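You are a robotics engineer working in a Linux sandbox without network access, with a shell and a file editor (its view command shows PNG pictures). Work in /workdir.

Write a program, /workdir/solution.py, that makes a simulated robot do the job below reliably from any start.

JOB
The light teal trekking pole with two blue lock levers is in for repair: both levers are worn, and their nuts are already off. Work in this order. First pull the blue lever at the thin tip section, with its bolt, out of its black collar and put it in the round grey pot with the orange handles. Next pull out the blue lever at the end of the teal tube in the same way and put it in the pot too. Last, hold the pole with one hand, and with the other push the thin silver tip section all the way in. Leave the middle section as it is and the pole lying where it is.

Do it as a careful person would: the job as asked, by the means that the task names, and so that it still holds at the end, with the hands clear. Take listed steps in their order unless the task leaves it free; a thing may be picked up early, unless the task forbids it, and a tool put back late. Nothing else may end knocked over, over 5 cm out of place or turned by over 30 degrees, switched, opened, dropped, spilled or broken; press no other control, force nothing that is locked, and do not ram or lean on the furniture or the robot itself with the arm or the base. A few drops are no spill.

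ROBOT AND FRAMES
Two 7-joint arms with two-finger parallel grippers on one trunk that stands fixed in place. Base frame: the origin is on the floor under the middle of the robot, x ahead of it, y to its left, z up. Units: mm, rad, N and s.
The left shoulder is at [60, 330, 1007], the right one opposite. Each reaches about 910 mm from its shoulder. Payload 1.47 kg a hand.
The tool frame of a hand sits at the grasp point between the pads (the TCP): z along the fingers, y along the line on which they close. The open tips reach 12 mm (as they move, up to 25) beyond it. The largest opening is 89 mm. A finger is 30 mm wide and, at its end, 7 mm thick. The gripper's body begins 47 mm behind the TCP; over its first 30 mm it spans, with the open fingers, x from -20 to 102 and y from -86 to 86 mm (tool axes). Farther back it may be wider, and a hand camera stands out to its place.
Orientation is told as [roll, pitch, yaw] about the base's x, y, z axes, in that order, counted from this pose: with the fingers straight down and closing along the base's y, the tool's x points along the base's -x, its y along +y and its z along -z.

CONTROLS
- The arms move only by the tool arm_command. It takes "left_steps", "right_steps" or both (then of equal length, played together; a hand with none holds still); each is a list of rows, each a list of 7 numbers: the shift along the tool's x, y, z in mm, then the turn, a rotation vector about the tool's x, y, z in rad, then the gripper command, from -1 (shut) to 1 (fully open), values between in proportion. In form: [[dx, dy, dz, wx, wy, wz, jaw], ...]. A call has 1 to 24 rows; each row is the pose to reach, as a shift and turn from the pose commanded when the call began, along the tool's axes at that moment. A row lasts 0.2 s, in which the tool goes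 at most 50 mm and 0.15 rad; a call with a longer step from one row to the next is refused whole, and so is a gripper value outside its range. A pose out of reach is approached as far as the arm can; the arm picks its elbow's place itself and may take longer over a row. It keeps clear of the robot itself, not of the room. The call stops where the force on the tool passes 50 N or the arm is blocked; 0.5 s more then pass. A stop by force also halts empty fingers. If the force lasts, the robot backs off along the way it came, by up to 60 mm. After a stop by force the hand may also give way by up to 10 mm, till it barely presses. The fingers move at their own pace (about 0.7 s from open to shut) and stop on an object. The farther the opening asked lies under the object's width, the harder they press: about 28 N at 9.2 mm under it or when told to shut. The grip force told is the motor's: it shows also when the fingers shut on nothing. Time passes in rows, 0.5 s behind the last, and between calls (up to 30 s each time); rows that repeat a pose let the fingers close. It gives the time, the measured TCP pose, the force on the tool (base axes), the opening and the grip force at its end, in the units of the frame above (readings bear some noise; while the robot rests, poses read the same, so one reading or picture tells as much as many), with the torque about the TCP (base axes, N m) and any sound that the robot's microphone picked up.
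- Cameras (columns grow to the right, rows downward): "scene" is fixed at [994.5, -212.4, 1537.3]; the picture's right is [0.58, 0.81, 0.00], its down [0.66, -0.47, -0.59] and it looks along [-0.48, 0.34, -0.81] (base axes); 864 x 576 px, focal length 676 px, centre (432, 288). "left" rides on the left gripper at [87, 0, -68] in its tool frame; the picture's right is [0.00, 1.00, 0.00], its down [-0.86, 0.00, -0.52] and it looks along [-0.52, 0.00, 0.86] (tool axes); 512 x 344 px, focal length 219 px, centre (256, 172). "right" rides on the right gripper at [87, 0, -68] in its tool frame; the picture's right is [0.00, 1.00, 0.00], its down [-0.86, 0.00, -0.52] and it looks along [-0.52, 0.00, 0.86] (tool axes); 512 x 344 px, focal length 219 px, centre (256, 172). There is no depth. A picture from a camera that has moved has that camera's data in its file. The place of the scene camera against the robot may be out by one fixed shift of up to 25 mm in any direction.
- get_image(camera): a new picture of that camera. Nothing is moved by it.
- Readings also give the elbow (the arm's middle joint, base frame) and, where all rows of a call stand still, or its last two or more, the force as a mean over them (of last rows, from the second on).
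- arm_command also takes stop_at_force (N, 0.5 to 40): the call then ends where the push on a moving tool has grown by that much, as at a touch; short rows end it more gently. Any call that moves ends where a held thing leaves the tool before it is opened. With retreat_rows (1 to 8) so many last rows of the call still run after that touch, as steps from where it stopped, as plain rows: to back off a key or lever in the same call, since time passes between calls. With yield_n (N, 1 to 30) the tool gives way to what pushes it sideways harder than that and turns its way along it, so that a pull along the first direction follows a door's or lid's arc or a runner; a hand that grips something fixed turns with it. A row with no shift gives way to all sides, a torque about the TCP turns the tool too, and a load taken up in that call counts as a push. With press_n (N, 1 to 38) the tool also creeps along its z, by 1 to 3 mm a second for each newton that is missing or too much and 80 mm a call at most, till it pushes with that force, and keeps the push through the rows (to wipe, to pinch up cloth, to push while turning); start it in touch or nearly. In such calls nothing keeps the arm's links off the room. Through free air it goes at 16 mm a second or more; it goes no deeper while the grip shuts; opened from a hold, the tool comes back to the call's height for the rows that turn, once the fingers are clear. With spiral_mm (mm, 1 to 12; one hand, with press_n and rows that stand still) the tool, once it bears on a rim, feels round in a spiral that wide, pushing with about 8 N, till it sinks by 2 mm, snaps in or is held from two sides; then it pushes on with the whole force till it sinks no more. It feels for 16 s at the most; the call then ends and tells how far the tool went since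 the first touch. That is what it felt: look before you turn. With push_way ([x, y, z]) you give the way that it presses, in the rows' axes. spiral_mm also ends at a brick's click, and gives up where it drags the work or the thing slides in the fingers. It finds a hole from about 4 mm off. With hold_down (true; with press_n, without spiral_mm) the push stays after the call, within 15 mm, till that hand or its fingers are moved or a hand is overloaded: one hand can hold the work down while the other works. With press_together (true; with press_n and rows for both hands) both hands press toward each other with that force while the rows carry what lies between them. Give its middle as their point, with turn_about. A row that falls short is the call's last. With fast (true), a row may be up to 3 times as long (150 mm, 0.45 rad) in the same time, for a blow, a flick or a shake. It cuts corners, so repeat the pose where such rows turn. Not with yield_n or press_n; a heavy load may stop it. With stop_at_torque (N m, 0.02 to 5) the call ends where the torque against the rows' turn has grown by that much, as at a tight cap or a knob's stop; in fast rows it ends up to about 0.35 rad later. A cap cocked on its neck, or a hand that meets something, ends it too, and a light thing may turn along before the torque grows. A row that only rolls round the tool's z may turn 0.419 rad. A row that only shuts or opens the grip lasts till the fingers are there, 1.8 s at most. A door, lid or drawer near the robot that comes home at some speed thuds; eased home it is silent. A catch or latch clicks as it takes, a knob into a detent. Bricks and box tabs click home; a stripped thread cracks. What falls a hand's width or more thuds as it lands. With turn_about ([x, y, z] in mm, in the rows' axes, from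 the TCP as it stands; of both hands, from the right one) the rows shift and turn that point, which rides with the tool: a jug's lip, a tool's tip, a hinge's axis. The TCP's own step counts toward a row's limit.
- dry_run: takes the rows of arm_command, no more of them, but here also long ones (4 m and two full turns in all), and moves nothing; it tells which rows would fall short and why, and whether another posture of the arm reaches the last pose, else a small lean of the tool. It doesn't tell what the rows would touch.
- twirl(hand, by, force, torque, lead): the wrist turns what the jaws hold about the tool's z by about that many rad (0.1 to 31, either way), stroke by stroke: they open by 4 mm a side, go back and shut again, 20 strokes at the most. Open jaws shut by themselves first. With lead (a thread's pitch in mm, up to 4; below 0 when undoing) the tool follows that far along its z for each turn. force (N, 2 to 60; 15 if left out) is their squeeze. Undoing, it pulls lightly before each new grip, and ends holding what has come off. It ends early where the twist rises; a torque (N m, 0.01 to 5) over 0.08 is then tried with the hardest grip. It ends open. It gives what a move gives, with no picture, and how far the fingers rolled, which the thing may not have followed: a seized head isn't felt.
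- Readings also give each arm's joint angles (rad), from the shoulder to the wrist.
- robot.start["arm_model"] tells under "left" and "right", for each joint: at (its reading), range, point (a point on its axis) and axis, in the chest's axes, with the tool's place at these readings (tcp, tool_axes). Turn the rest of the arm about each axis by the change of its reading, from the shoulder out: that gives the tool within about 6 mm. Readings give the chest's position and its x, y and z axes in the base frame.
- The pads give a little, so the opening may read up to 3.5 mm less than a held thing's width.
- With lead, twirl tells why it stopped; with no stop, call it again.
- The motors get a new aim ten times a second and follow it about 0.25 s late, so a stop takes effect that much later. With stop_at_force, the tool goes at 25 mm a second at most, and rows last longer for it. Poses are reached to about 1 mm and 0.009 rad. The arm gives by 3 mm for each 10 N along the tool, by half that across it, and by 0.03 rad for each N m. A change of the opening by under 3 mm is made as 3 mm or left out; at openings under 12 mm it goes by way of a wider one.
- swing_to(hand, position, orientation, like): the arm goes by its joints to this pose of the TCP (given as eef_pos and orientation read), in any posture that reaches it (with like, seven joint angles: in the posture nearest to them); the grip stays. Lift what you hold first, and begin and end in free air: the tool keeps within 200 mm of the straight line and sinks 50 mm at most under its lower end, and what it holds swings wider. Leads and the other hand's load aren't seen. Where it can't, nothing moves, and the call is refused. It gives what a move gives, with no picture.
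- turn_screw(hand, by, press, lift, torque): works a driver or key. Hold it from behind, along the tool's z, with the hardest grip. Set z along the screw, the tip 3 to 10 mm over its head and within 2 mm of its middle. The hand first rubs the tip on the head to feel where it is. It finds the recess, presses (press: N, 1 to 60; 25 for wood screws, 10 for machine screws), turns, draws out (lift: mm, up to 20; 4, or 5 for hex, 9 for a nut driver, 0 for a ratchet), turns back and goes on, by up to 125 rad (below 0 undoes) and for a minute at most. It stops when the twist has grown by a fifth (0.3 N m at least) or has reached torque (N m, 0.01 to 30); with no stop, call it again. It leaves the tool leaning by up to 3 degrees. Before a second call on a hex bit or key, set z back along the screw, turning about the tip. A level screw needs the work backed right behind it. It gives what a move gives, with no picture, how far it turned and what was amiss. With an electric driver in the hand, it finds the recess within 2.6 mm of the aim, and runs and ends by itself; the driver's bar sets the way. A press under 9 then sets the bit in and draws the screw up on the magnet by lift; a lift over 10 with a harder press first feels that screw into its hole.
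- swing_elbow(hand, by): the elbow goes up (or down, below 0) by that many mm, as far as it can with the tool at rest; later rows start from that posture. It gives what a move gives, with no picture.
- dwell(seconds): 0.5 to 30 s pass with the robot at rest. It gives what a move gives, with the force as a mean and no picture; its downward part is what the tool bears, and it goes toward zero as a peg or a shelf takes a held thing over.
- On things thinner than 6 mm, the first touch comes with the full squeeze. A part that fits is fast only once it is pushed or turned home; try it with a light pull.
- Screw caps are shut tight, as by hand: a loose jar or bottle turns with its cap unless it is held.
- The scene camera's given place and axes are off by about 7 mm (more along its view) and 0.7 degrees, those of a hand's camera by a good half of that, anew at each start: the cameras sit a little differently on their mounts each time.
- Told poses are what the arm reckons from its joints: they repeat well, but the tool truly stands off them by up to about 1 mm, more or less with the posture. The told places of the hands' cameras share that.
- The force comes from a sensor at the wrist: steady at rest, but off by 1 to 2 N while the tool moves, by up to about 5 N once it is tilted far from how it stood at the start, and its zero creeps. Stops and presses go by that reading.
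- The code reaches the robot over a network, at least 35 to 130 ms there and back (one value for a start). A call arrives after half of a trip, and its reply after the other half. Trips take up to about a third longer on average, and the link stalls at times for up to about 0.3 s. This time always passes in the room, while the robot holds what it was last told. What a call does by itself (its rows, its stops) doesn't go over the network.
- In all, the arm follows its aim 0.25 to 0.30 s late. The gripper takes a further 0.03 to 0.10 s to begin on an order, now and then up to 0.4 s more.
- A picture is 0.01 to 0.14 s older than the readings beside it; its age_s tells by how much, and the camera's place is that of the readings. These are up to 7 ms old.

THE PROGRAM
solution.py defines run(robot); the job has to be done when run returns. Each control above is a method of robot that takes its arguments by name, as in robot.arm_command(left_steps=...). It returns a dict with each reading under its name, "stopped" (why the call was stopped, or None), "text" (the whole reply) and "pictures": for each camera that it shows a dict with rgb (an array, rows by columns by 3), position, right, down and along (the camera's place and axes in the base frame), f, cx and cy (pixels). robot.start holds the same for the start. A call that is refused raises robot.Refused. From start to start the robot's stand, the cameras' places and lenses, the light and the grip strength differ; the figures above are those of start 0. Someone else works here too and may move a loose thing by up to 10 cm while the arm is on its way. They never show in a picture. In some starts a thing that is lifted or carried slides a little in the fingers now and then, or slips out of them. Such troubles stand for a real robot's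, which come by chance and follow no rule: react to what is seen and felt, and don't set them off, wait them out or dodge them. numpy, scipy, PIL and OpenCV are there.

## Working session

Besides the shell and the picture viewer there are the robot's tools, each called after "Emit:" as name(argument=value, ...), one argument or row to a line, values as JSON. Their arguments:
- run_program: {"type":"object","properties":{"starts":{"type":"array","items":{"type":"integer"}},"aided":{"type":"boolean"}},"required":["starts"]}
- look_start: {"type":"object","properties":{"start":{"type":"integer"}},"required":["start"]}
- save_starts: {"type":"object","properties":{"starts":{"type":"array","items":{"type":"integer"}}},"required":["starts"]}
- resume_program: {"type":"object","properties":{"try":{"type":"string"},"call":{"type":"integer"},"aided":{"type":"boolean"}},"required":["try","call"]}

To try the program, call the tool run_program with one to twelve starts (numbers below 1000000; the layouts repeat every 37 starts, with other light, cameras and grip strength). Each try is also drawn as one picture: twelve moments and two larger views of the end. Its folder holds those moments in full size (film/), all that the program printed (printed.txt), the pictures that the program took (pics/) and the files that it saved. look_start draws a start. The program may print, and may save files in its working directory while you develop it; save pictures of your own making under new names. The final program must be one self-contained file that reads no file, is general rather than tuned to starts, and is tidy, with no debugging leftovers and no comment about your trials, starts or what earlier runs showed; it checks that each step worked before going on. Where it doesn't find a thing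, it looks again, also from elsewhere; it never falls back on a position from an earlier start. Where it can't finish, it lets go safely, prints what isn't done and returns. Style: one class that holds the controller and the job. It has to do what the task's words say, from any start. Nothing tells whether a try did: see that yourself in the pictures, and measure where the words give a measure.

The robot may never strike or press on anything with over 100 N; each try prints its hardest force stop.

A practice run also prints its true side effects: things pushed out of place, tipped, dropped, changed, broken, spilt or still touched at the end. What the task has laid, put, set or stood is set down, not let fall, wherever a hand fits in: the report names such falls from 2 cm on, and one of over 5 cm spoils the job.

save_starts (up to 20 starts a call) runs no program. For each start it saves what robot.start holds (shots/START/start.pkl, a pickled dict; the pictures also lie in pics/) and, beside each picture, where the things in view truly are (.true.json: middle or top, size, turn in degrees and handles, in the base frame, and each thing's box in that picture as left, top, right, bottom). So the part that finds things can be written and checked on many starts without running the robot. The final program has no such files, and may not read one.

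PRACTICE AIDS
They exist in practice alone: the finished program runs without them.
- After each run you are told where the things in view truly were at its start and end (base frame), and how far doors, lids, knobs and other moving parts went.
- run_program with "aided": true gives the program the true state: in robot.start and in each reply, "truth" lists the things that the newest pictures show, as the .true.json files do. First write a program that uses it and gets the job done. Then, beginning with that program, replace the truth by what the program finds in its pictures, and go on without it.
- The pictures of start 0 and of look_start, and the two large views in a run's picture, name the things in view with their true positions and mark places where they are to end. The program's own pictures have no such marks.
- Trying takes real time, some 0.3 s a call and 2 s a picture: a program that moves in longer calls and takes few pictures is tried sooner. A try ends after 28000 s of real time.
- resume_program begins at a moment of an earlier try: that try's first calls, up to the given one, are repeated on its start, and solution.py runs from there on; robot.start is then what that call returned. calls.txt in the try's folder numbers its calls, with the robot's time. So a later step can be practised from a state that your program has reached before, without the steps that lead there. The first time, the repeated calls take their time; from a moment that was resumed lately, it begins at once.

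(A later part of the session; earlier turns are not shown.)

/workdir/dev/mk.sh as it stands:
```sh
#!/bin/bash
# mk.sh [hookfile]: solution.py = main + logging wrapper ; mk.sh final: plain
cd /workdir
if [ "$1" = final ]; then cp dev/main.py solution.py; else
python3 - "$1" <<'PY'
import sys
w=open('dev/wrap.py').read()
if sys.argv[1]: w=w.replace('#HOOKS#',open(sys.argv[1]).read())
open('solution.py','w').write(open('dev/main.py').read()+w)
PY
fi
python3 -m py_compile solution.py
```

```bash
cd /workdir && sed -n 640,900p dev/main.py; cat dev/wrap.py; cat dev/h_drop.py; cat dev/brief.sh; ls runs
```

```text
        light, blue = (self.rectify(view, layer, self.pot + 4 * UP, AHEAD, grid, grid)
                       for layer in ("light", "blue"))
        radius = np.hypot(*np.meshgrid(grid, grid))
        detail = ndimage.gaussian_gradient_magnitude(light, 1.2)
        clutter = np.clip(detail / 0.03 - 1, 0, 3) * (radius < POT_RADIUS - 17)
        other_lever = ndimage.binary_dilation(blue, iterations=6)
        clutter = ndimage.gaussian_filter(np.where(other_lever, -0.4, clutter), 4)

        pitch, length = (LAYING_PITCH, (-26, 40)) if standing else (0, (-30, 30))
        fingers = (-24, 12) if standing else (-16, 16)
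        outline = np.array([(u, v) for u in range(*length, 4) for v in range(-24, 25, 4)
                            if abs(v) <= 12 or (fingers[0] <= u <= fingers[1] and v % 8 == 0)], float)
        corners = np.array(list(product(fingers, (-25, 25))), float)
        ends = np.array([(length[0] + 4, 0), (length[1] - 6, 0)], float)
        options = []
        for facing in self.facings(hand, -75, 20, 7.5):
            turn = np.array([facing[:2], np.cross(UP, facing)[:2]])
            for spot in product(np.arange(-45, 46, 3.0), repeat=2):
                if (np.linalg.norm(spot + corners @ turn, axis=1).max() < POT_RADIUS - 11
                        and np.linalg.norm(spot + ends @ turn, axis=1).max() < POT_RADIUS - 9):
                    rows, columns = np.round(spot + outline @ turn - grid[0]).astype(int).T
                    options.append((clutter[rows, columns].mean(), spot, facing))
        options.sort(key=lambda option: option[0])
        for slant, (_, spot, facing) in product((1, 0.6, 0.2, -0.3), options[:15]):
            axes = self.axes(facing, slant * pitch)
            position = self.at_height(self.pot + (*spot, 0), TRAVEL_HEIGHT)
            if self.reaches(hand, position, axes):
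                return position, axes
        raise RuntimeError("the pot is out of reach")

    def calibrate(self, hand, spots):
        """Correct the hand camera's place by where it sees its own fingertips against the bench."""
        axes = self.axes(self.forward(), 0)
        for place, back in spots:
            self.travel(hand, self.on_pole(place, TRAVEL_HEIGHT + 20) - back * self.forward(), axes, FULL_OPENING)
            shift = self.camera_error(self.look(hand), *self.pose(hand), self.width(hand))
            if shift is not None:
                self.camera_shift[hand] += shift
                return
        print(f"The {hand} camera could not be checked against the fingers; using it as mounted.")

    def camera_error(self, view, position, axes, opening):
        """The camera's true place less its given one, in tool axes, or None if the tips are unclear."""
        cell = 0.2
        xs, ys = np.arange(36, -16, -cell), np.arange(-68, 68, cell)
        tips = position + OPEN_FINGER_REACH * axes[:, 2]
        tan = self.rectify(view, "tan", tips, axes[:, 0], xs, ys, axes[:, 1])
        fronts, insides = [], []
        for side in (-1, 1):
            half, distance = tan[:, side * ys > 28], abs(ys[side * ys > 28])
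            dark, bright = np.percentile(half[half > 0], [2, 55])
            labels, count = ndimage.label(half < dark + 0.4 * (bright - dark))
            if bright < 1.8 * dark or not count:
                return None
            finger = labels == 1 + np.bincount(labels.ravel())[1:].argmax()
            rows = np.flatnonzero(finger.sum(axis=1) * cell > 3)
            if len(rows) < 45 or rows[0] < 10:
                return None
            edge = [distance[row].min() for row in finger[rows[20:45]]]
            if np.ptp(edge) > 1.5:
                return None
            fronts.append(xs[rows[0]])
            insides.append(side * np.mean(edge))
        given = axes.T @ (view["position"] - tips)
        seen = np.array([np.mean(fronts), np.mean(insides), 0])
        true = FINGER_HALF_WIDTH * AHEAD + (given - seen) * opening / np.ptp(insides)
        return true - given if np.ptp(fronts) < 3 and np.linalg.norm(true - given) < 22 else None

    # ------------------------------------------------------------------ pictures

    def look(self, camera):
        """Take a picture and add the colour layers and the part that the fingers leave free."""
        view = dict(self.robot.get_image(camera=camera)["pictures"][camera])
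        colour = cv2.GaussianBlur(view["rgb"].astype(np.float32), (0, 0), 0.7) + 10
        red, green, blue = np.moveaxis(np.log(colour), 2, 0)
        warmth = red - blue
        view.update(
            light=np.log(colour.mean(axis=2)), warmth=warmth, tan=2 * colour[..., 0] - colour[..., 2],
            bench_warmth=max(np.percentile(warmth, 70), 0.25),
            teal=(green - red > 0.28) & (abs(blue - green) < 0.17),
            blue=np.where(colour[..., 2] < 250, (blue - green > 0.2) & (warmth < -0.42),
                          (blue - green > 0.08) & (warmth < -0.22)),
            orange=(red - green > 0.33) & (green - blue > 0.5),
            free=np.ones(warmth.shape, bool))
        if camera in HANDS:
            position, axes = self.pose(camera)
            view["position"] = view["position"] + axes @ self.camera_shift[camera]
            gap = 0 if self.opening[camera] == 0 else self.width(camera) / 2 - 4
            marks = np.array([[FINGER_HALF_WIDTH + 4, 0, FINGER_REACH],
                              [-FINGER_HALF_WIDTH, -gap, FINGER_REACH],
                              [-FINGER_HALF_WIDTH, gap, FINGER_REACH]])
            (_, top), (left, _), (right, _) = self.project(view, position + marks @ axes.T).astype(int)
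            view["free"][top:, :left] = view["free"][top:, right:] = False
        return view

    @staticmethod
    def project(view, points):
        offset = points - view["position"]
        depth = np.maximum(offset @ view["along"], 1e-3)
        return np.stack([view["cx"] - 0.5 + view["f"] * (offset @ view["right"]) / depth,
                         view["cy"] - 0.5 + view["f"] * (offset @ view["down"]) / depth], axis=-1)

    @staticmethod
    def rays(view, pixels):
        slopes = (np.asarray(pixels) + 0.5 - (view["cx"], view["cy"])) / view["f"]
        return view["along"] + slopes @ np.array([view["right"], view["down"]])

    def on_plane(self, view, pixels, z):
        """Where the pixels' rays meet a level plane; rays that miss it end far away."""
        rays = self.rays(view, pixels)
        return view["position"] + rays * (z - view["position"][2]) / np.minimum(rays[:, 2:], -1e-3)

    def triangulate(self, first, pixel, second, other_pixel):
        """The point nearest to two rays, and the gap between them."""
        one, other = self.rays(first, pixel), self.rays(second, other_pixel)
        a, b = np.linalg.lstsq(np.column_stack([one, -other]),
                               second["position"] - first["position"], rcond=None)[0]
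        p, q = first["position"] + a * one, second["position"] + b * other
        return (p + q) / 2, np.linalg.norm(p - q)

    def rectify(self, view, layer, start, way, rows, columns, side=None):
        """Sample a layer on a grid in a plane: rows along the way, columns to its side."""
        side = np.cross(UP, way) if side is None else side
        points = start + np.multiply.outer(rows, way)[:, None] + np.multiply.outer(columns, side)
        pixels = np.clip(self.project(view, points), -1e4, 1e4).astype(np.float32)
        sampled = cv2.remap(view[layer].astype(np.float32), pixels, None, cv2.INTER_LINEAR)
        return sampled > 0.5 if view[layer].dtype == bool else sampled

    @staticmethod
    def patches(mask, smallest):
        """The pixels (column, row) of each connected patch, largest first."""
        closed = cv2.morphologyEx(mask.astype(np.uint8), cv2.MORPH_CLOSE, np.ones((3, 3), np.uint8))
        _, labels, stats, _ = cv2.connectedComponentsWithStats(closed)
        sizes = stats[1:, cv2.CC_STAT_AREA]
        return [np.argwhere(labels == index + 1)[:, ::-1].astype(float)
                for index in np.argsort(-sizes) if sizes[index] >= smallest]

    @staticmethod
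    def main_axis(points):
        return points.mean(axis=0), np.linalg.eigh(np.cov(points.T))[1][:, -1]

    @staticmethod
    def level(way):
        return np.array([way[0], way[1], 0]) / np.hypot(way[0], way[1])

    # ------------------------------------------------------------------ the arms

    def pose(self, hand):
        turn = Rotation.from_euler("xyz", self.reading[f"{hand}_orientation"]).as_matrix()
        return np.array(self.reading[f"{hand}_eef_pos"], float), turn @ FINGERS_DOWN

    def force(self, hand):
        return np.array(self.reading[f"{hand}_ft_force"], float)

    def width(self, hand):
        return self.reading[f"{hand}_width"]

    @staticmethod
    def axes(facing, pitch):
        """Tool axes with the fingers down, the camera behind them and the wrist pitched ahead."""
        side = np.cross(UP, facing)
        return Rotation.from_rotvec(pitch * side).as_matrix() @ np.column_stack([-facing, side, -UP])

    @staticmethod
    def facings(hand, outward, inward, step):
        """Level directions within the wrist's range, in degrees from straight ahead."""
        angles = np.radians(np.arange(outward, inward + 1, step)) * (1 if hand == "right" else -1)
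        return [np.cos(angle) * AHEAD + np.sin(angle) * LEFT for angle in angles]

    @staticmethod
    def finger_depth(axes, opening):
        """How far the lowest corner of the fingers lies under the TCP."""
        return abs(axes[2]) @ (FINGER_HALF_WIDTH, opening / 2 + FINGER_THICKNESS, FINGER_REACH)

    def shoulder(self, hand):
        return np.add(self.reading["chest position"], self.robot.start["arm_model"][hand]["point"][0])

    def reaches(self, hand, position, axes):
        x, y, z = axes.T @ (position - WRIST_BACK * axes[:, 2] - self.shoulder(hand))
        return np.hypot(np.hypot(x, y) - WRIST_ASIDE, z) < EASY_STRETCH

    def move(self, hand, position=None, axes=None, opening=None, step=40, contact=False, **guard):
        """Go in a straight line and settle; tell whether the tool got there without a stop."""
        position = self.aim[hand][0] if position is None else position
        axes = self.aim[hand][1] if axes is None else axes
        if opening is not None:
            self.opening[hand] = opening
        jaw = 2 * self.opening[hand] / FULL_OPENING - 1
        while True:
            start, start_axes = self.aim[hand]
            shift = start_axes.T @ (position - start)
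            turn = Rotation.from_matrix(start_axes.T @ axes).as_rotvec()
            count = int(max(np.linalg.norm(shift) / step, np.linalg.norm(turn) / 0.12) + 0.999) or 1
            parts = np.arange(1, min(count, 21) + 1) / count
            rows = [[*(part * shift).tolist(), *(part * turn).tolist(), jaw] for part in parts]
            self.reading = self.robot.arm_command(**{f"{hand}_steps": rows + rows[-1:] * 3}, **guard)
            goal = start + parts[-1] * (position - start)
            goal_axes = start_axes @ Rotation.from_rotvec(parts[-1] * turn).as_matrix()
            at, at_axes = self.pose(hand)
            miss = np.linalg.norm(at - goal)
            twist = Rotation.from_matrix(at_axes.T @ goal_axes).magnitude()
            failed = bool(self.reading["stopped"]) or (not contact and (miss > 8 or twist > 0.06))
            drifted = not contact and not guard and (miss > 1.5 or twist > 0.012)
            self.aim[hand] = (at, at_axes) if failed or drifted else (goal, goal_axes)
            if failed or parts[-1] == 1:
                return not failed

    def travel(self, hand, position, axes, opening=None):
        """Rise clear of all things, then go to a pose in free air."""
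        here = self.aim[hand][0]
        if here[2] < self.bench + TRAVEL_HEIGHT - 10:
            self.move(hand, self.at_height(here, TRAVEL_HEIGHT), step=20)
        if not (self.move(hand, position, axes, opening) or self.move(hand, position, axes)):
            print(f"The {hand} hand falls short of {position.round()}.")

    def touch_down(self, hand, lowest):
        """Lower the hand slowly, to that height at most; tell whether it touched something."""
        here = self.aim[hand][0]
        self.move(hand, np.array([here[0], here[1], lowest]), step=2, stop_at_force=2.5)
        return bool(self.reading["stopped"])

    def grip_at(self, hand, point, axes, opening, gap=3):
        """Feel for the bench with the fingers astride a point, lift off it and close; give the width."""
        touching = self.bench + self.finger_depth(axes, opening)
        closing = axes[:, 1]
        x, y, _ = point - closing * closing[2] * (touching + gap - point[2]) / (1 - closing[2] ** 2)
        self.move(hand, np.array([x, y, self.aim[hand][0][2]]), axes, opening)
        clear = self.move(hand, np.array([x, y, touching + 14]), step=5, stop_at_force=4)
        if not (clear and self.touch_down(hand, touching - 25)):
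            return None
        self.move(hand, np.array([x, y, self.aim[hand][0][2] + gap]))
        return self.close(hand)

    def close(self, hand):
        self.move(hand, opening=0, contact=True)
        return self.width(hand)

    def release(self, hand, slack=20):
        """Open the fingers a little, if they are shut, and lift them clear."""
        if self.opening[hand] == 0:
            self.move(hand, opening=min(self.width(hand) + slack, FULL_OPENING))
        if hand == self.worker:
            self.carrying = False
        here = self.aim[hand][0]
        if here[2] < self.bench + TRAVEL_HEIGHT:
            self.move(hand, self.at_height(here, TRAVEL_HEIGHT), step=15)


def run(robot):
    PoleRepair(robot).run()


# ---- development logging
import functools, pickle, sys
np.set_printoptions(precision=1, suppress=True, linewidth=220)
LOG = []
DATA = []
HOOKS = {}
def _fmt(x):
    if isinstance(x, dict): return 'view'
    if isinstance(x, np.ndarray) and x.shape == (3, 3): return 'R' + str(np.degrees(Rotation.from_matrix(x @ FINGERS_DOWN).as_euler('xyz')).round())
    if isinstance(x, np.ndarray) and x.ndim == 2: return 'pts' + str(x.mean(0))
    if isinstance(x, (list, tuple)): return '(' + ','.join(_fmt(y) for y in x) + ')'
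    if isinstance(x, (float, np.floating)): return '%.1f' % x
    return str(x)
def _wrap(name, depth=[0]):
    f = getattr(PoleRepair, name)
    @functools.wraps(f)
    def g(self, *a, **k):
        if 'pre_' + name in HOOKS: HOOKS['pre_' + name](self, *a, **k)
        i = len(LOG); LOG.append('  ' * depth[0] + name + _fmt(a) + (' '.join('%s=%s' % (q, _fmt(v)) for q, v in k.items())))
        depth[0] += 1
        try: r = f(self, *a, **k)
        finally: depth[0] -= 1
        LOG[i] += ' -> ' + _fmt(r)
        R = self.reading
        if name == 'move':
            h = a[0]; LOG[i] += ' | t%.0f at %s F%s w%.1f %s' % (R['time_s'], R[h + '_eef_pos'], R[h + '_ft_force'], R[h + '_width'], R['stopped'] or '')
            LOG[i] += ' '.join(l for l in R['text'].split('\n') if not l.startswith(('time_s', 'left', 'right', 'chest', 'stopped')))[:200]
        if name in ('track_pole', 'find_pole', 'trace_tip', 'track_collar') and self.origin is not None: LOG[i] += ' | o%s dir%.0f bench %s seats %s' % (self.origin, self.tipward[0] * 1000, _fmt(self.bench), {q: round(v) for q, v in self.seats.items()})
        if name == 'find_pot': LOG[i] += ' | pot %s' % self.pot
        if name == 'pot_has_gained_lever': LOG[i] += ' | area %.0f' % self.blue_in_pot
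        if name == 'look':
            LOG[i] += ' #%d' % len(DATA)
            DATA.append(dict(cam=a[0], caller=sys._getframe(1).f_code.co_name, read=self.reading, pic={q: r[q] for q in ('rgb','position','right','down','along','f','cx','cy')}, state=pickle.loads(pickle.dumps({q: v for q, v in vars(self).items() if q not in ('robot', 'reading')}))))
        if 'post_' + name in HOOKS: HOOKS['post_' + name](self, r, *a, **k)
        return r
    setattr(PoleRepair, name, g)
for _n in ('survey remove_lever push_tip_in withdraw hold_pole sight_tip slide_to_stop sight_lever pull_lever lay_in_pot sight_pot pot_has_gained_lever '
           'find_stray_lever park swap_hands fetch_stray_lever pinch_lever slide_lever locate_lever track_collar find_pole track_pole trace_tip stray_lever find_pot clear_spot camera_error look move grip_at release').split():
    if hasattr(PoleRepair, _n): _wrap(_n)
#HOOKS#
def run(robot):
    try: PoleRepair(robot).run()
    finally:
        open('log.txt', 'w').write('\n'.join(LOG) + '\n')
        pickle.dump(DATA, open('data.pkl', 'wb'))
# drops chosen by the robot's camera focal/noise-independent counter: scenario from the start's scene camera position
import os
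def _scn(self, n): return int(abs(self.robot.start['pictures']['scene']['position'][0]) * 10) % n
def _drop(self):
    h = self.worker; j = 2 * (self.width(h) + 12) / 89 - 1
    self.robot.arm_command(**{h + '_steps': [[0, 0, 0, 0, 0, 0, j]] * 2})
    self.reading = self.robot.arm_command(**{h + '_steps': [[0, 0, 0, 0, 0, 0, -1]] * 3})
    LOG.append('** DROPPED at %s' % self.reading[h + '_eef_pos']); print(LOG[-1])
S = dict(n=0, done=set())
def _post_move(self, r, hand, *a, **k):
    if hand != self.worker or not self.carrying or S.get('busy'): return
    name = 'upper' if self.blue_in_pot > 0 else 'lower'
    if name in S['done']: return
    mode = (_scn(self, 3) + (name == 'upper')) % 3
    if k.get('stop_at_force') == 35 and mode == 0: pass
    elif k.get('step') == 20 and mode == 1: pass
    elif k.get('step') == 20 and mode == 2:
        S['busy'] = 1; self.move(hand, self.aim[hand][0] + np.array([-32, 0, 0])); S['busy'] = 0
    else: return
    S['done'].add(name); _drop(self)
HOOKS['post_move'] = _post_move
#!/bin/bash
# brief.sh rundir : the recovery-relevant lines
grep -h "swap\|DROPPED\|SHIFT\|^[a-z]\|pinch_lever\|slide_lever\|grip_at\|sight_lever\|lay_in_pot\|gained\|find_stray\|sight_tip\|slide_to" $1/log.txt | cut -c1-140
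003_start0
004_start0
005_start2
006_start1
006_start3
006_start4
006_start5
006_start7
006_start8
007_start40
008_start41
009_start42
010_start43
010_start44
010_start45
010_start46
011_start47
011_start48
011_start49
012_start47
012_start48
012_start49
013_start47
013_start48
013_start50
```

```bash
cd /workdir && dev/brief.sh runs/013_start50; ls runs/013_start50 runs/013_start50/pics | head -80; cat runs/013_start50/printed.txt
```

```text
survey() -> None
remove_lever(lower) -> None
    grip_at(left,[620.  174.  724.2],R[ 0. 30. 90.],48) -> 18.0
  sight_lever(lower) -> True
** DROPPED at [558.1, -115.4, 819.4]
    find_stray_lever(lower) -> (view,pts[ 512.1 -128.7  715.1])
    pinch_lever([ 512.2 -128.7  739.6],R[   0.    0. -150.],28.2) -> None
      grip_at(right,[ 512.2 -128.7  739.6],R[   0.    0. -150.],28.2)gap=0.5 -> 20.4
  lay_in_pot(False) -> True
  pot_has_gained_lever() -> True | area 569
remove_lever(upper) -> None
    grip_at(left,[620.  173.3 722.1],R[ 0. 30. 89.],48) -> 18.0
  sight_lever(upper) -> True
** DROPPED at [590.1, 5.6, 791.0]
  sight_lever(upper) -> False
    find_stray_lever(upper) -> (view,pts[573.4  64.5 714.9])
    swap_hands() -> None
    find_stray_lever(upper) -> (view,pts[574.4  67.1 714.9])
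    pinch_lever([574.6  67.2 739.4],R[  0.   0. 105.],28.9) -> None
      grip_at(left,[574.6  67.2 739.4],R[  0.   0. 105.],28.9)gap=0.5 -> 20.4
  lay_in_pot(False) -> True
  pot_has_gained_lever() -> True | area 891
  swap_hands() -> None
push_tip_in() -> None
    grip_at(left,[618.  -38.2 721.9],R[-0. 30. 89.],48) -> 16.1
  sight_tip(395.4) -> 396.4
  grip_at(right,[ 615.5 -329.   721.9],R[  0.  30. -90.],40) -> 10.3
  slide_to_stop(151.0) -> True
  sight_tip(245.4) -> 245.4
withdraw() -> None
runs/013_start50:
calls.txt
data.pkl
film
film.png
log.txt
pics
printed.txt
solution.py

runs/013_start50/pics:
000_left.json
000_left.png
000_right.json
000_right.png
000_scene.json
000_scene.png
003_left.json
003_left.png
004_right.json
004_right.png
005_scene.json
005_scene.png
007_right.json
007_right.png
009_left.json
009_left.png
012_left.json
012_left.png
021_right.json
021_right.png
023_right.json
023_right.png
038_right.json
038_right.png
040_right.json
040_right.png
061_right.json
061_right.png
063_right.json
063_right.png
072_right.json
072_right.png
074_left.json
074_left.png
076_left.json
076_left.png
085_right.json
085_right.png
088_right.json
088_right.png
100_right.json
100_right.png
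102_right.json
102_right.png
104_right.json
104_right.png
106_right.json
106_right.png
110_right.json
110_right.png
119_left.json
119_left.png
122_left.json
122_left.png
133_left.json
133_left.png
135_left.json
135_left.png
142_left.json
142_left.png
148_left.json
148_left.png
156_right.json
156_right.png
180_right.json
180_right.png
** DROPPED at [558.1, -115.4, 819.4]
** DROPPED at [590.1, 5.6, 791.0]
The right hand falls short of [622.  64. 855.].
Done: both levers are in the pot and the tip section is in.
```

```bash
cd /workdir && dev/mk.sh && grep -c "DROPPED" solution.py
```

```text
0
```

Emit:
run_program(
  starts=[101,102,103,104,105,106],
)

```text
start 101: the program ran to its end; ended at 172 s after 95 calls; force stops 0; side effects: none; picture: runs/014_start101/film.png
truly, at the start (base frame, mm): pole twelve middle section middle [620.0, 65.0, 722.0], slid to 80.0 (shut 0.0, open 340.0); camping pot middle [475.0, -19.0, 730.0], turned -90.0 degrees; number twelve trekking pole middle [617.0, 247.0, 729.0], turned -90.0 degrees; pole twelve lower section middle [620.0, -110.0, 721.0], slid to 150.0 (shut 0.0, open 330.0); pole twelve worn lower lever handle middle [599.0, -114.0, 741.0], turned to 110.0 degrees (shut 0.0, open 110.0); wrist strap middle [737.0, -205.0, 715.0]; outer pot handle middle [428.0, 47.0, 732.0], turned to 0.0 degrees (shut 0.0, open 115.0); wrist strap middle [774.0, -295.0, 716.0]; inner pot handle middle [418.0, 29.0, 732.0], turned to 0.0 degrees (shut 0.0, open 115.0); wrist strap middle [811.0, -334.0, 726.0]; white spare lever handle middle [461.0, -58.0, 722.0], turned to 110.0 degrees (shut 0.0, open 110.0); bare lock bolt middle [497.0, -12.0, 732.0], turned -90.0 degrees; cam pad middle [472.0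, 22.0, 714.0], turned -48.0 degrees; wrist strap middle [834.0, -249.0, 731.0]; wrist strap middle [776.0, -136.0, 716.0]; spare thumb nut middle [448.0, -1.0, 714.0], turned -68.0 degrees
truly, at the end (base frame, mm): pole twelve middle section middle [619.0, 64.0, 722.0], slid to 80.5 (shut 0.0, open 340.0); camping pot middle [475.0, -19.0, 730.0], turned -90.0 degrees; number twelve trekking pole middle [618.0, 247.0, 729.0], turned -91.0 degrees; worn upper lock lever middle [494.0, -43.0, 718.0], turned -93.0 degrees; pole twelve lower section middle [619.0, 39.0, 722.0], slid to 0.0 (shut 0.0, open 330.0); wrist strap middle [624.0, 465.0, 724.0]; white spare lever handle middle [461.0, -58.0, 722.0], turned to 110.0 degrees (shut 0.0, open 110.0); outer pot handle middle [428.0, 47.0, 732.0], turned to 0.0 degrees (shut 0.0, open 115.0); white spare lever middle [465.0, -45.0, 722.0], turned -79.0 degrees; pole twelve worn upper lever handle middle [506.0, -46.0, 725.0], turned to 110.0 degrees (shut 0.0, open 110.0); spares drawer middle [512.0, -325.0, 593.0], slid to 0.0 (shut 0.0, open 300.0); pole twelve worn lower lever handle middle [517.0, -41.0, 721.0], turned to 109.9 degrees (shut 0.0, open 110.0); pole twelve lower thumb nut middle [445.0, -40.0, 714.0], turned -90.0 degrees; wrist strap middle [737.0, -205.0, 715.0]; bare lock bolt middle [496.0, -12.0, 732.0], turned -90.0 degrees; cam pad middle [472.0, 22.0, 714.0], turned -48.0 degrees
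truly, parts that move: pole twelve middle section slides from 0 (shut) to 340 (open) mm: 80 at the start, 80 to 80.5 on the way, 80.5 at the end; pole twelve lower section slides from 0 (shut) to 330 (open) mm: 150 at the start, -0 to 150 on the way, 0 at the end; pole twelve worn lower lever handle turns from 0 (shut) to 110 (open) degrees: 110 at the start, 109.9 to 110 on the way, 109.9 at the end; outer pot handle turns from 0 (shut) to 115 (open) degrees: 0 at the start, 0 to 0 on the way, 0 at the end; inner pot handle turns from 0 (shut) to 115 (open) degrees: 0 at the start, 0 to 0 on the way, 0 at the end; white spare lever handle turns from 0 (shut) to 110 (open) degrees: 110 at the start, 110 to 110 on the way, 110 at the end; pole twelve worn upper lever handle turns from 0 (shut) to 110 (open) degrees: 110 at the start, 109.7 to 110 on the way, 110 at the end; spares drawer slides from 0 (shut) to 300 (open) mm: 0 at the start, 0 to 0 on the way, 0 at the end
Done: both levers are in the pot and the tip section is in.

start 102: the program ran to its end; ended at 174 s after 94 calls; force stops 0; side effects: none; picture: runs/014_start102/film.png
truly, at the start (base frame, mm): pole twelve middle section middle [670.0, 65.0, 722.0], slid to 80.0 (shut 0.0, open 340.0); camping pot middle [525.0, -19.0, 730.0], turned -90.0 degrees; number twelve trekking pole middle [667.0, 247.0, 729.0], turned -90.0 degrees; pole twelve lower section middle [670.0, -110.0, 721.0], slid to 150.0 (shut 0.0, open 330.0); pole twelve worn lower lever handle middle [649.0, -114.0, 741.0], turned to 110.0 degrees (shut 0.0, open 110.0); wrist strap middle [787.0, -205.0, 715.0]; outer pot handle middle [478.0, 47.0, 732.0], turned to 0.0 degrees (shut 0.0, open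 115.0); inner pot handle middle [468.0, 29.0, 732.0], turned to 0.0 degrees (shut 0.0, open 115.0); wrist strap middle [824.0, -295.0, 716.0]; white spare lever handle middle [511.0, -58.0, 722.0], turned to 110.0 degrees (shut 0.0, open 110.0); white spare lever middle [515.0, -45.0, 722.0], turned -79.0 degrees; bare lock bolt middle [547.0, -12.0, 732.0], turned -90.0 degrees; pole twelve worn upper lever handle middle [649.0, 7.0, 742.0], turned to 110.0 degrees (shut 0.0, open 110.0); cam pad middle [522.0, 22.0, 714.0], turned -48.0 degrees; wrist strap middle [826.0, -136.0, 716.0]; lock collar middle [559.0, -6.0, 725.0], turned -90.0 degrees
truly, at the end (base frame, mm): pole twelve middle section middle [667.0, 65.0, 722.0], slid to 80.5 (shut 0.0, open 340.0); worn lower lock lever middle [553.0, -49.0, 718.0], turned -88.0 degrees; camping pot middle [525.0, -19.0, 730.0], turned -90.0 degrees; number twelve trekking pole middle [664.0, 248.0, 729.0], turned -90.0 degrees; worn upper lock lever middle [546.0, -32.0, 722.0], turned 76.0 degrees; pole twelve lower section middle [668.0, 40.0, 722.0], slid to 0.0 (shut 0.0, open 330.0); wrist strap middle [668.0, 465.0, 724.0]; outer pot handle middle [478.0, 47.0, 732.0], turned to 0.0 degrees (shut 0.0, open 115.0); white spare lever handle middle [511.0, -58.0, 722.0], turned to 110.0 degrees (shut 0.0, open 110.0); white spare lever middle [515.0, -45.0, 722.0], turned -79.0 degrees; inner pot handle middle [468.0, 29.0, 732.0], turned to 0.0 degrees (shut 0.0, open 115.0); pole twelve lower thumb nut middle [495.0, -40.0, 714.0], turned -90.0 degrees; spares drawer middle [562.0, -325.0, 593.0], slid to 0.0 (shut 0.0, open 300.0); pole twelve worn lower lever handle middle [567.0, -48.0, 717.0], turned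 to 109.9 degrees (shut 0.0, open 110.0); pole twelve worn upper lever handle middle [559.0, -30.0, 722.0], turned to 110.0 degrees (shut 0.0, open 110.0); cam pad middle [522.0, 22.0, 714.0], turned -48.0 degrees
truly, parts that move: pole twelve middle section slides from 0 (shut) to 340 (open) mm: 80 at the start, 80 to 80.5 on the way, 80.5 at the end; pole twelve lower section slides from 0 (shut) to 330 (open) mm: 150 at the start, -0 to 150 on the way, 0 at the end; pole twelve worn lower lever handle turns from 0 (shut) to 110 (open) degrees: 110 at the start, 109.9 to 110 on the way, 109.9 at the end; outer pot handle turns from 0 (shut) to 115 (open) degrees: 0 at the start, 0 to 0 on the way, 0 at the end; inner pot handle turns from 0 (shut) to 115 (open) degrees: 0 at the start, 0 to 0 on the way, 0 at the end; white spare lever handle turns from 0 (shut) to 110 (open) degrees: 110 at the start, 110 to 110 on the way, 110 at the end; pole twelve worn upper lever handle turns from 0 (shut) to 110 (open) degrees: 110 at the start, 109.9 to 110 on the way, 110 at the end; spares drawer slides from 0 (shut) to 300 (open) mm: 0 at the start, 0 to 0 on the way, 0 at the end
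Done: both levers are in the pot and the tip section is in.

start 103: the program ran to its end; ended at 173 s after 93 calls; force stops 0; side effects: none; picture: runs/014_start103/film.png
truly, at the start (base frame, mm): pole twelve middle section middle [620.0, 65.0, 722.0], slid to 80.0 (shut 0.0, open 340.0); camping pot middle [475.0, -19.0, 730.0], turned -90.0 degrees; number twelve trekking pole middle [617.0, 247.0, 729.0], turned -90.0 degrees; pole twelve lower section middle [620.0, -110.0, 721.0], slid to 150.0 (shut 0.0, open 330.0); outer pot handle middle [428.0, 47.0, 732.0], turned to 0.0 degrees (shut 0.0, open 115.0); inner pot handle middle [418.0, 29.0, 732.0], turned to 0.0 degrees (shut 0.0, open 115.0); white spare lever handle middle [461.0, -58.0, 722.0], turned to 110.0 degrees (shut 0.0, open 110.0); white spare lever middle [465.0, -45.0, 722.0], turned -79.0 degrees; pole twelve worn lower lever handle middle [599.0, -114.0, 741.0], turned to 110.0 degrees (shut 0.0, open 110.0); cam pad middle [472.0, 22.0, 714.0], turned -48.0 degrees; pole twelve lower thumb nut middle [445.0, -40.0, 714.0], turned -90.0 degrees; bare lock bolt middle [497.0, -12.0, 732.0], turned -90.0 degrees; spare thumb nut middle [448.0, -1.0, 714.0], turned -68.0 degrees; lock collar middle [509.0, -6.0, 725.0], turned -90.0 degrees; pole twelve upper thumb nut middle [435.0, -15.0, 714.0], turned -90.0 degrees; pole twelve worn upper lever handle middle [599.0, 7.0, 742.0], turned to 110.0 degrees (shut 0.0, open 110.0)
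truly, at the end (base frame, mm): pole twelve middle section middle [619.0, 65.0, 722.0], slid to 80.4 (shut 0.0, open 340.0); worn lower lock lever middle [504.0, -33.0, 718.0], turned -105.0 degrees; camping pot middle [475.0, -19.0, 730.0], turned -90.0 degrees; number twelve trekking pole middle [616.0, 248.0, 729.0], turned -90.0 degrees; worn upper lock lever middle [491.0, -46.0, 716.0], turned -74.0 degrees; pole twelve lower section middle [619.0, 40.0, 722.0], slid to 0.0 (shut 0.0, open 330.0); wrist strap middle [620.0, 465.0, 724.0]; white spare lever handle middle [461.0, -58.0, 722.0], turned to 110.0 degrees (shut 0.0, open 110.0); outer pot handle middle [428.0, 47.0, 732.0], turned to 0.0 degrees (shut 0.0, open 115.0); white spare lever middle [465.0, -45.0, 722.0], turned -79.0 degrees; spares drawer middle [512.0, -325.0, 593.0], slid to 0.0 (shut 0.0, open 300.0); pole twelve worn upper lever handle middle [503.0, -43.0, 720.0], turned to 110.0 degrees (shut 0.0, open 110.0); pole twelve lower thumb nut middle [445.0, -40.0, 714.0], turned -90.0 degrees; inner pot handle middle [418.0, 29.0, 732.0], turned to 0.0 degrees (shut 0.0, open 115.0); pole twelve worn lower lever handle middle [517.0, -37.0, 717.0], turned to 110.0 degrees (shut 0.0, open 110.0); bare lock bolt middle [498.0, -12.0, 732.0], turned -90.0 degrees
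truly, parts that move: pole twelve middle section slides from 0 (shut) to 340 (open) mm: 80 at the start, 80 to 80.5 on the way, 80.4 at the end; pole twelve lower section slides from 0 (shut) to 330 (open) mm: 150 at the start, -0 to 150 on the way, 0 at the end; outer pot handle turns from 0 (shut) to 115 (open) degrees: 0 at the start, 0 to 0 on the way, 0 at the end; inner pot handle turns from 0 (shut) to 115 (open) degrees: 0 at the start, 0 to 0 on the way, 0 at the end; white spare lever handle turns from 0 (shut) to 110 (open) degrees: 110 at the start, 110 to 110 on the way, 110 at the end; pole twelve worn lower lever handle turns from 0 (shut) to 110 (open) degrees: 110 at the start, 109.9 to 110 on the way, 110 at the end; pole twelve worn upper lever handle turns from 0 (shut) to 110 (open) degrees: 110 at the start, 109.8 to 110 on the way, 110 at the end; spares drawer slides from 0 (shut) to 300 (open) mm: 0 at the start, 0 to 0 on the way, 0 at the end
Done: both levers are in the pot and the tip section is in.

start 104: the program ran to its end; ended at 173 s after 96 calls; force stops 0; side effects: none; picture: runs/014_start104/film.png
truly, at the start (base frame, mm): pole twelve middle section middle [670.0, 65.0, 722.0], slid to 80.0 (shut 0.0, open 340.0); camping pot middle [525.0, -19.0, 730.0], turned -90.0 degrees; number twelve trekking pole middle [667.0, 247.0, 729.0], turned -90.0 degrees; pole twelve lower section middle [670.0, -110.0, 721.0], slid to 150.0 (shut 0.0, open 330.0); outer pot handle middle [478.0, 47.0, 732.0], turned to 0.0 degrees (shut 0.0, open 115.0); inner pot handle middle [468.0, 29.0, 732.0], turned to 0.0 degrees (shut 0.0, open 115.0); white spare lever handle middle [511.0, -58.0, 722.0], turned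 to 110.0 degrees (shut 0.0, open 110.0); white spare lever middle [515.0, -45.0, 722.0], turned -79.0 degrees; pole twelve worn lower lever handle middle [649.0, -114.0, 741.0], turned to 110.0 degrees (shut 0.0, open 110.0); pole twelve lower thumb nut middle [495.0, -40.0, 714.0], turned -90.0 degrees; cam pad middle [522.0, 22.0, 714.0], turned -48.0 degrees; bare lock bolt middle [547.0, -12.0, 732.0], turned -90.0 degrees; spare thumb nut middle [498.0, -1.0, 714.0], turned -68.0 degrees; pole twelve upper thumb nut middle [485.0, -15.0, 714.0], turned -90.0 degrees; lock collar middle [559.0, -6.0, 725.0], turned -90.0 degrees; pole twelve worn upper lever handle middle [649.0, 7.0, 742.0], turned to 110.0 degrees (shut 0.0, open 110.0)
truly, at the end (base frame, mm): pole twelve middle section middle [667.0, 65.0, 722.0], slid to 79.9 (shut 0.0, open 340.0); camping pot middle [525.0, -19.0, 730.0], turned -90.0 degrees; number twelve trekking pole middle [665.0, 248.0, 729.0], turned -90.0 degrees; worn upper lock lever middle [538.0, -47.0, 718.0], turned -60.0 degrees; pole twelve lower section middle [667.0, 40.0, 722.0], slid to 0.0 (shut 0.0, open 330.0); wrist strap middle [670.0, 465.0, 724.0]; outer pot handle middle [478.0, 47.0, 732.0], turned to 0.0 degrees (shut 0.0, open 115.0); white spare lever handle middle [511.0, -58.0, 722.0], turned to 110.0 degrees (shut 0.0, open 110.0); white spare lever middle [515.0, -45.0, 722.0], turned -79.0 degrees; inner pot handle middle [468.0, 29.0, 732.0], turned to 0.0 degrees (shut 0.0, open 115.0); pole twelve lower thumb nut middle [495.0, -40.0, 714.0], turned -90.0 degrees; spares drawer middle [562.0, -325.0, 593.0], slid to 0.0 (shut 0.0, open 300.0); pole twelve worn upper lever handle middle [550.0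, -41.0, 721.0], turned to 110.0 degrees (shut 0.0, open 110.0); pole twelve worn lower lever handle middle [568.0, -39.0, 721.0], turned to 110.0 degrees (shut 0.0, open 110.0); cam pad middle [522.0, 22.0, 714.0], turned -48.0 degrees; bare lock bolt middle [547.0, -10.0, 732.0], turned -90.0 degrees
truly, parts that move: pole twelve middle section slides from 0 (shut) to 340 (open) mm: 80 at the start, 79.7 to 80 on the way, 79.9 at the end; pole twelve lower section slides from 0 (shut) to 330 (open) mm: 150 at the start, -0 to 150 on the way, 0 at the end; outer pot handle turns from 0 (shut) to 115 (open) degrees: 0 at the start, 0 to 0 on the way, 0 at the end; inner pot handle turns from 0 (shut) to 115 (open) degrees: 0 at the start, 0 to 0 on the way, 0 at the end; white spare lever handle turns from 0 (shut) to 110 (open) degrees: 110 at the start, 110 to 110 on the way, 110 at the end; pole twelve worn lower lever handle turns from 0 (shut) to 110 (open) degrees: 110 at the start, 109.9 to 110 on the way, 110 at the end; pole twelve worn upper lever handle turns from 0 (shut) to 110 (open) degrees: 110 at the start, 110 to 110 on the way, 110 at the end; spares drawer slides from 0 (shut) to 300 (open) mm: 0 at the start, 0 to 0 on the way, 0 at the end
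Done: both levers are in the pot and the tip section is in.

start 105: the program ran to its end; ended at 172 s after 93 calls; force stops 0; side effects: none; picture: runs/014_start105/film.png
truly, at the start (base frame, mm): pole twelve middle section middle [670.0, 65.0, 722.0], slid to 80.0 (shut 0.0, open 340.0); camping pot middle [525.0, -19.0, 730.0], turned -90.0 degrees; number twelve trekking pole middle [667.0, 247.0, 729.0], turned -90.0 degrees; pole twelve lower section middle [670.0, -110.0, 721.0], slid to 150.0 (shut 0.0, open 330.0); outer pot handle middle [478.0, 47.0, 732.0], turned to 0.0 degrees (shut 0.0, open 115.0); inner pot handle middle [468.0, 29.0, 732.0], turned to 0.0 degrees (shut 0.0, open 115.0); cam pad middle [522.0, 22.0, 714.0], turned -48.0 degrees; spare thumb nut middle [498.0, -1.0, 714.0], turned -68.0 degrees; bare lock bolt middle [547.0, -12.0, 732.0], turned -90.0 degrees; pole twelve upper thumb nut middle [485.0, -15.0, 714.0], turned -90.0 degrees; lock collar middle [559.0, -6.0, 725.0], turned -90.0 degrees; pole twelve lower thumb nut middle [495.0, -40.0, 714.0], turned -90.0 degrees; white spare lever middle [515.0, -45.0, 722.0], turned -79.0 degrees; white spare lever handle middle [511.0, -58.0, 722.0], turned to 110.0 degrees (shut 0.0, open 110.0); pole twelve worn upper lever handle middle [649.0, 7.0, 742.0], turned to 110.0 degrees (shut 0.0, open 110.0); pole twelve worn lower lever handle middle [649.0, -114.0, 741.0], turned to 110.0 degrees (shut 0.0, open 110.0)
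truly, at the end (base frame, mm): pole twelve middle section middle [671.0, 66.0, 722.0], slid to 79.8 (shut 0.0, open 340.0); worn lower lock lever middle [555.0, -33.0, 718.0], turned -111.0 degrees; camping pot middle [525.0, -19.0, 730.0], turned -90.0 degrees; number twelve trekking pole middle [670.0, 248.0, 729.0], turned -91.0 degrees; worn upper lock lever middle [541.0, -51.0, 717.0], turned -70.0 degrees; pole twelve lower section middle [671.0, 41.0, 722.0], slid to 0.0 (shut 0.0, open 330.0); wrist strap middle [676.0, 465.0, 724.0]; outer pot handle middle [478.0, 47.0, 732.0], turned to 0.0 degrees (shut 0.0, open 115.0); white spare lever handle middle [511.0, -58.0, 722.0], turned to 110.0 degrees (shut 0.0, open 110.0); white spare lever middle [515.0, -45.0, 722.0], turned -79.0 degrees; inner pot handle middle [468.0, 29.0, 732.0], turned to 0.0 degrees (shut 0.0, open 115.0); pole twelve lower thumb nut middle [495.0, -40.0, 714.0], turned -90.0 degrees; pole twelve worn upper lever handle middle [553.0, -47.0, 719.0], turned to 110.0 degrees (shut 0.0, open 110.0); spares drawer middle [562.0, -325.0, 593.0], slid to 0.0 (shut 0.0, open 300.0); pole twelve worn lower lever handle middle [567.0, -38.0, 717.0], turned to 110.0 degrees (shut 0.0, open 110.0); bare lock bolt middle [546.0, -12.0, 732.0], turned -90.0 degrees
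truly, parts that move: pole twelve middle section slides from 0 (shut) to 340 (open) mm: 80 at the start, 79.7 to 80 on the way, 79.8 at the end; pole twelve lower section slides from 0 (shut) to 330 (open) mm: 150 at the start, -0 to 150 on the way, 0 at the end; outer pot handle turns from 0 (shut) to 115 (open) degrees: 0 at the start, 0 to 0 on the way, 0 at the end; inner pot handle turns from 0 (shut) to 115 (open) degrees: 0 at the start, 0 to 0 on the way, 0 at the end; white spare lever handle turns from 0 (shut) to 110 (open) degrees: 110 at the start, 110 to 110 on the way, 110 at the end; pole twelve worn upper lever handle turns from 0 (shut) to 110 (open) degrees: 110 at the start, 109.9 to 110 on the way, 110 at the end; pole twelve worn lower lever handle turns from 0 (shut) to 110 (open) degrees: 110 at the start, 109.9 to 110 on the way, 110 at the end; spares drawer slides from 0 (shut) to 300 (open) mm: 0 at the start, 0 to 0 on the way, 0 at the end
Done: both levers are in the pot and the tip section is in.

start 106: the program ran to its end; ended at 181 s after 96 calls; force stops 0; side effects: none; picture: runs/014_start106/film.png
truly, at the start (base frame, mm): pole twelve middle section middle [670.0, 65.0, 722.0], slid to 80.0 (shut 0.0, open 340.0); worn lower lock lever middle [653.0, -113.0, 728.0], turned -90.0 degrees; camping pot middle [525.0, -19.0, 730.0], turned -90.0 degrees; number twelve trekking pole middle [667.0, 247.0, 729.0], turned -90.0 degrees; pole twelve lower section middle [670.0, -110.0, 721.0], slid to 150.0 (shut 0.0, open 330.0); pole twelve worn lower lever handle middle [649.0, -114.0, 741.0], turned to 110.0 degrees (shut 0.0, open 110.0); outer pot handle middle [478.0, 47.0, 732.0], turned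 to 0.0 degrees (shut 0.0, open 115.0); inner pot handle middle [468.0, 29.0, 732.0], turned to 0.0 degrees (shut 0.0, open 115.0); white spare lever handle middle [511.0, -58.0, 722.0], turned to 110.0 degrees (shut 0.0, open 110.0); white spare lever middle [515.0, -45.0, 722.0], turned -79.0 degrees; cam pad middle [522.0, 22.0, 714.0], turned -48.0 degrees; pole twelve lower thumb nut middle [495.0, -40.0, 714.0], turned -90.0 degrees; bare lock bolt middle [547.0, -12.0, 732.0], turned -90.0 degrees; wrist strap middle [787.0, -205.0, 715.0]; spare thumb nut middle [498.0, -1.0, 714.0], turned -68.0 degrees; lock collar middle [559.0, -6.0, 725.0], turned -90.0 degrees
truly, at the end (base frame, mm): pole twelve middle section middle [672.0, 65.0, 722.0], slid to 80.4 (shut 0.0, open 340.0); camping pot middle [525.0, -19.0, 730.0], turned -90.0 degrees; number twelve trekking pole middle [669.0, 248.0, 729.0], turned -90.0 degrees; worn upper lock lever middle [542.0, -52.0, 718.0], turned -73.0 degrees; pole twelve lower section middle [672.0, 40.0, 722.0], slid to 0.0 (shut 0.0, open 330.0); wrist strap middle [674.0, 465.0, 724.0]; outer pot handle middle [478.0, 47.0, 732.0], turned to 0.0 degrees (shut 0.0, open 115.0); white spare lever handle middle [511.0, -58.0, 722.0], turned to 110.0 degrees (shut 0.0, open 110.0); white spare lever middle [515.0, -45.0, 722.0], turned -79.0 degrees; inner pot handle middle [468.0, 29.0, 732.0], turned to 0.0 degrees (shut 0.0, open 115.0); pole twelve worn upper lever handle middle [555.0, -50.0, 723.0], turned to 110.0 degrees (shut 0.0, open 110.0); pole twelve lower thumb nut middle [495.0, -40.0, 714.0], turned -90.0 degrees; spares drawer middle [562.0, -325.0, 593.0], slid to 0.0 (shut 0.0, open 300.0); pole twelve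 worn lower lever handle middle [569.0, -40.0, 721.0], turned to 110.0 degrees (shut 0.0, open 110.0); bare lock bolt middle [546.0, -12.0, 732.0], turned -90.0 degrees; cam pad middle [522.0, 22.0, 714.0], turned -48.0 degrees
truly, parts that move: pole twelve middle section slides from 0 (shut) to 340 (open) mm: 80 at the start, 80 to 80.5 on the way, 80.4 at the end; pole twelve lower section slides from 0 (shut) to 330 (open) mm: 150 at the start, -0 to 150 on the way, 0 at the end; pole twelve worn lower lever handle turns from 0 (shut) to 110 (open) degrees: 110 at the start, 109.9 to 110 on the way, 110 at the end; outer pot handle turns from 0 (shut) to 115 (open) degrees: 0 at the start, 0 to 0 on the way, 0 at the end; inner pot handle turns from 0 (shut) to 115 (open) degrees: 0 at the start, 0 to 0 on the way, 0 at the end; white spare lever handle turns from 0 (shut) to 110 (open) degrees: 110 at the start, 110 to 110 on the way, 110 at the end; pole twelve worn upper lever handle turns from 0 (shut) to 110 (open) degrees: 110 at the start, 109.9 to 110 on the way, 110 at the end; spares drawer slides from 0 (shut) to 300 (open) mm: 0 at the start, 0 to 0 on the way, 0 at the end
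Done: both levers are in the pot and the tip section is in.
```

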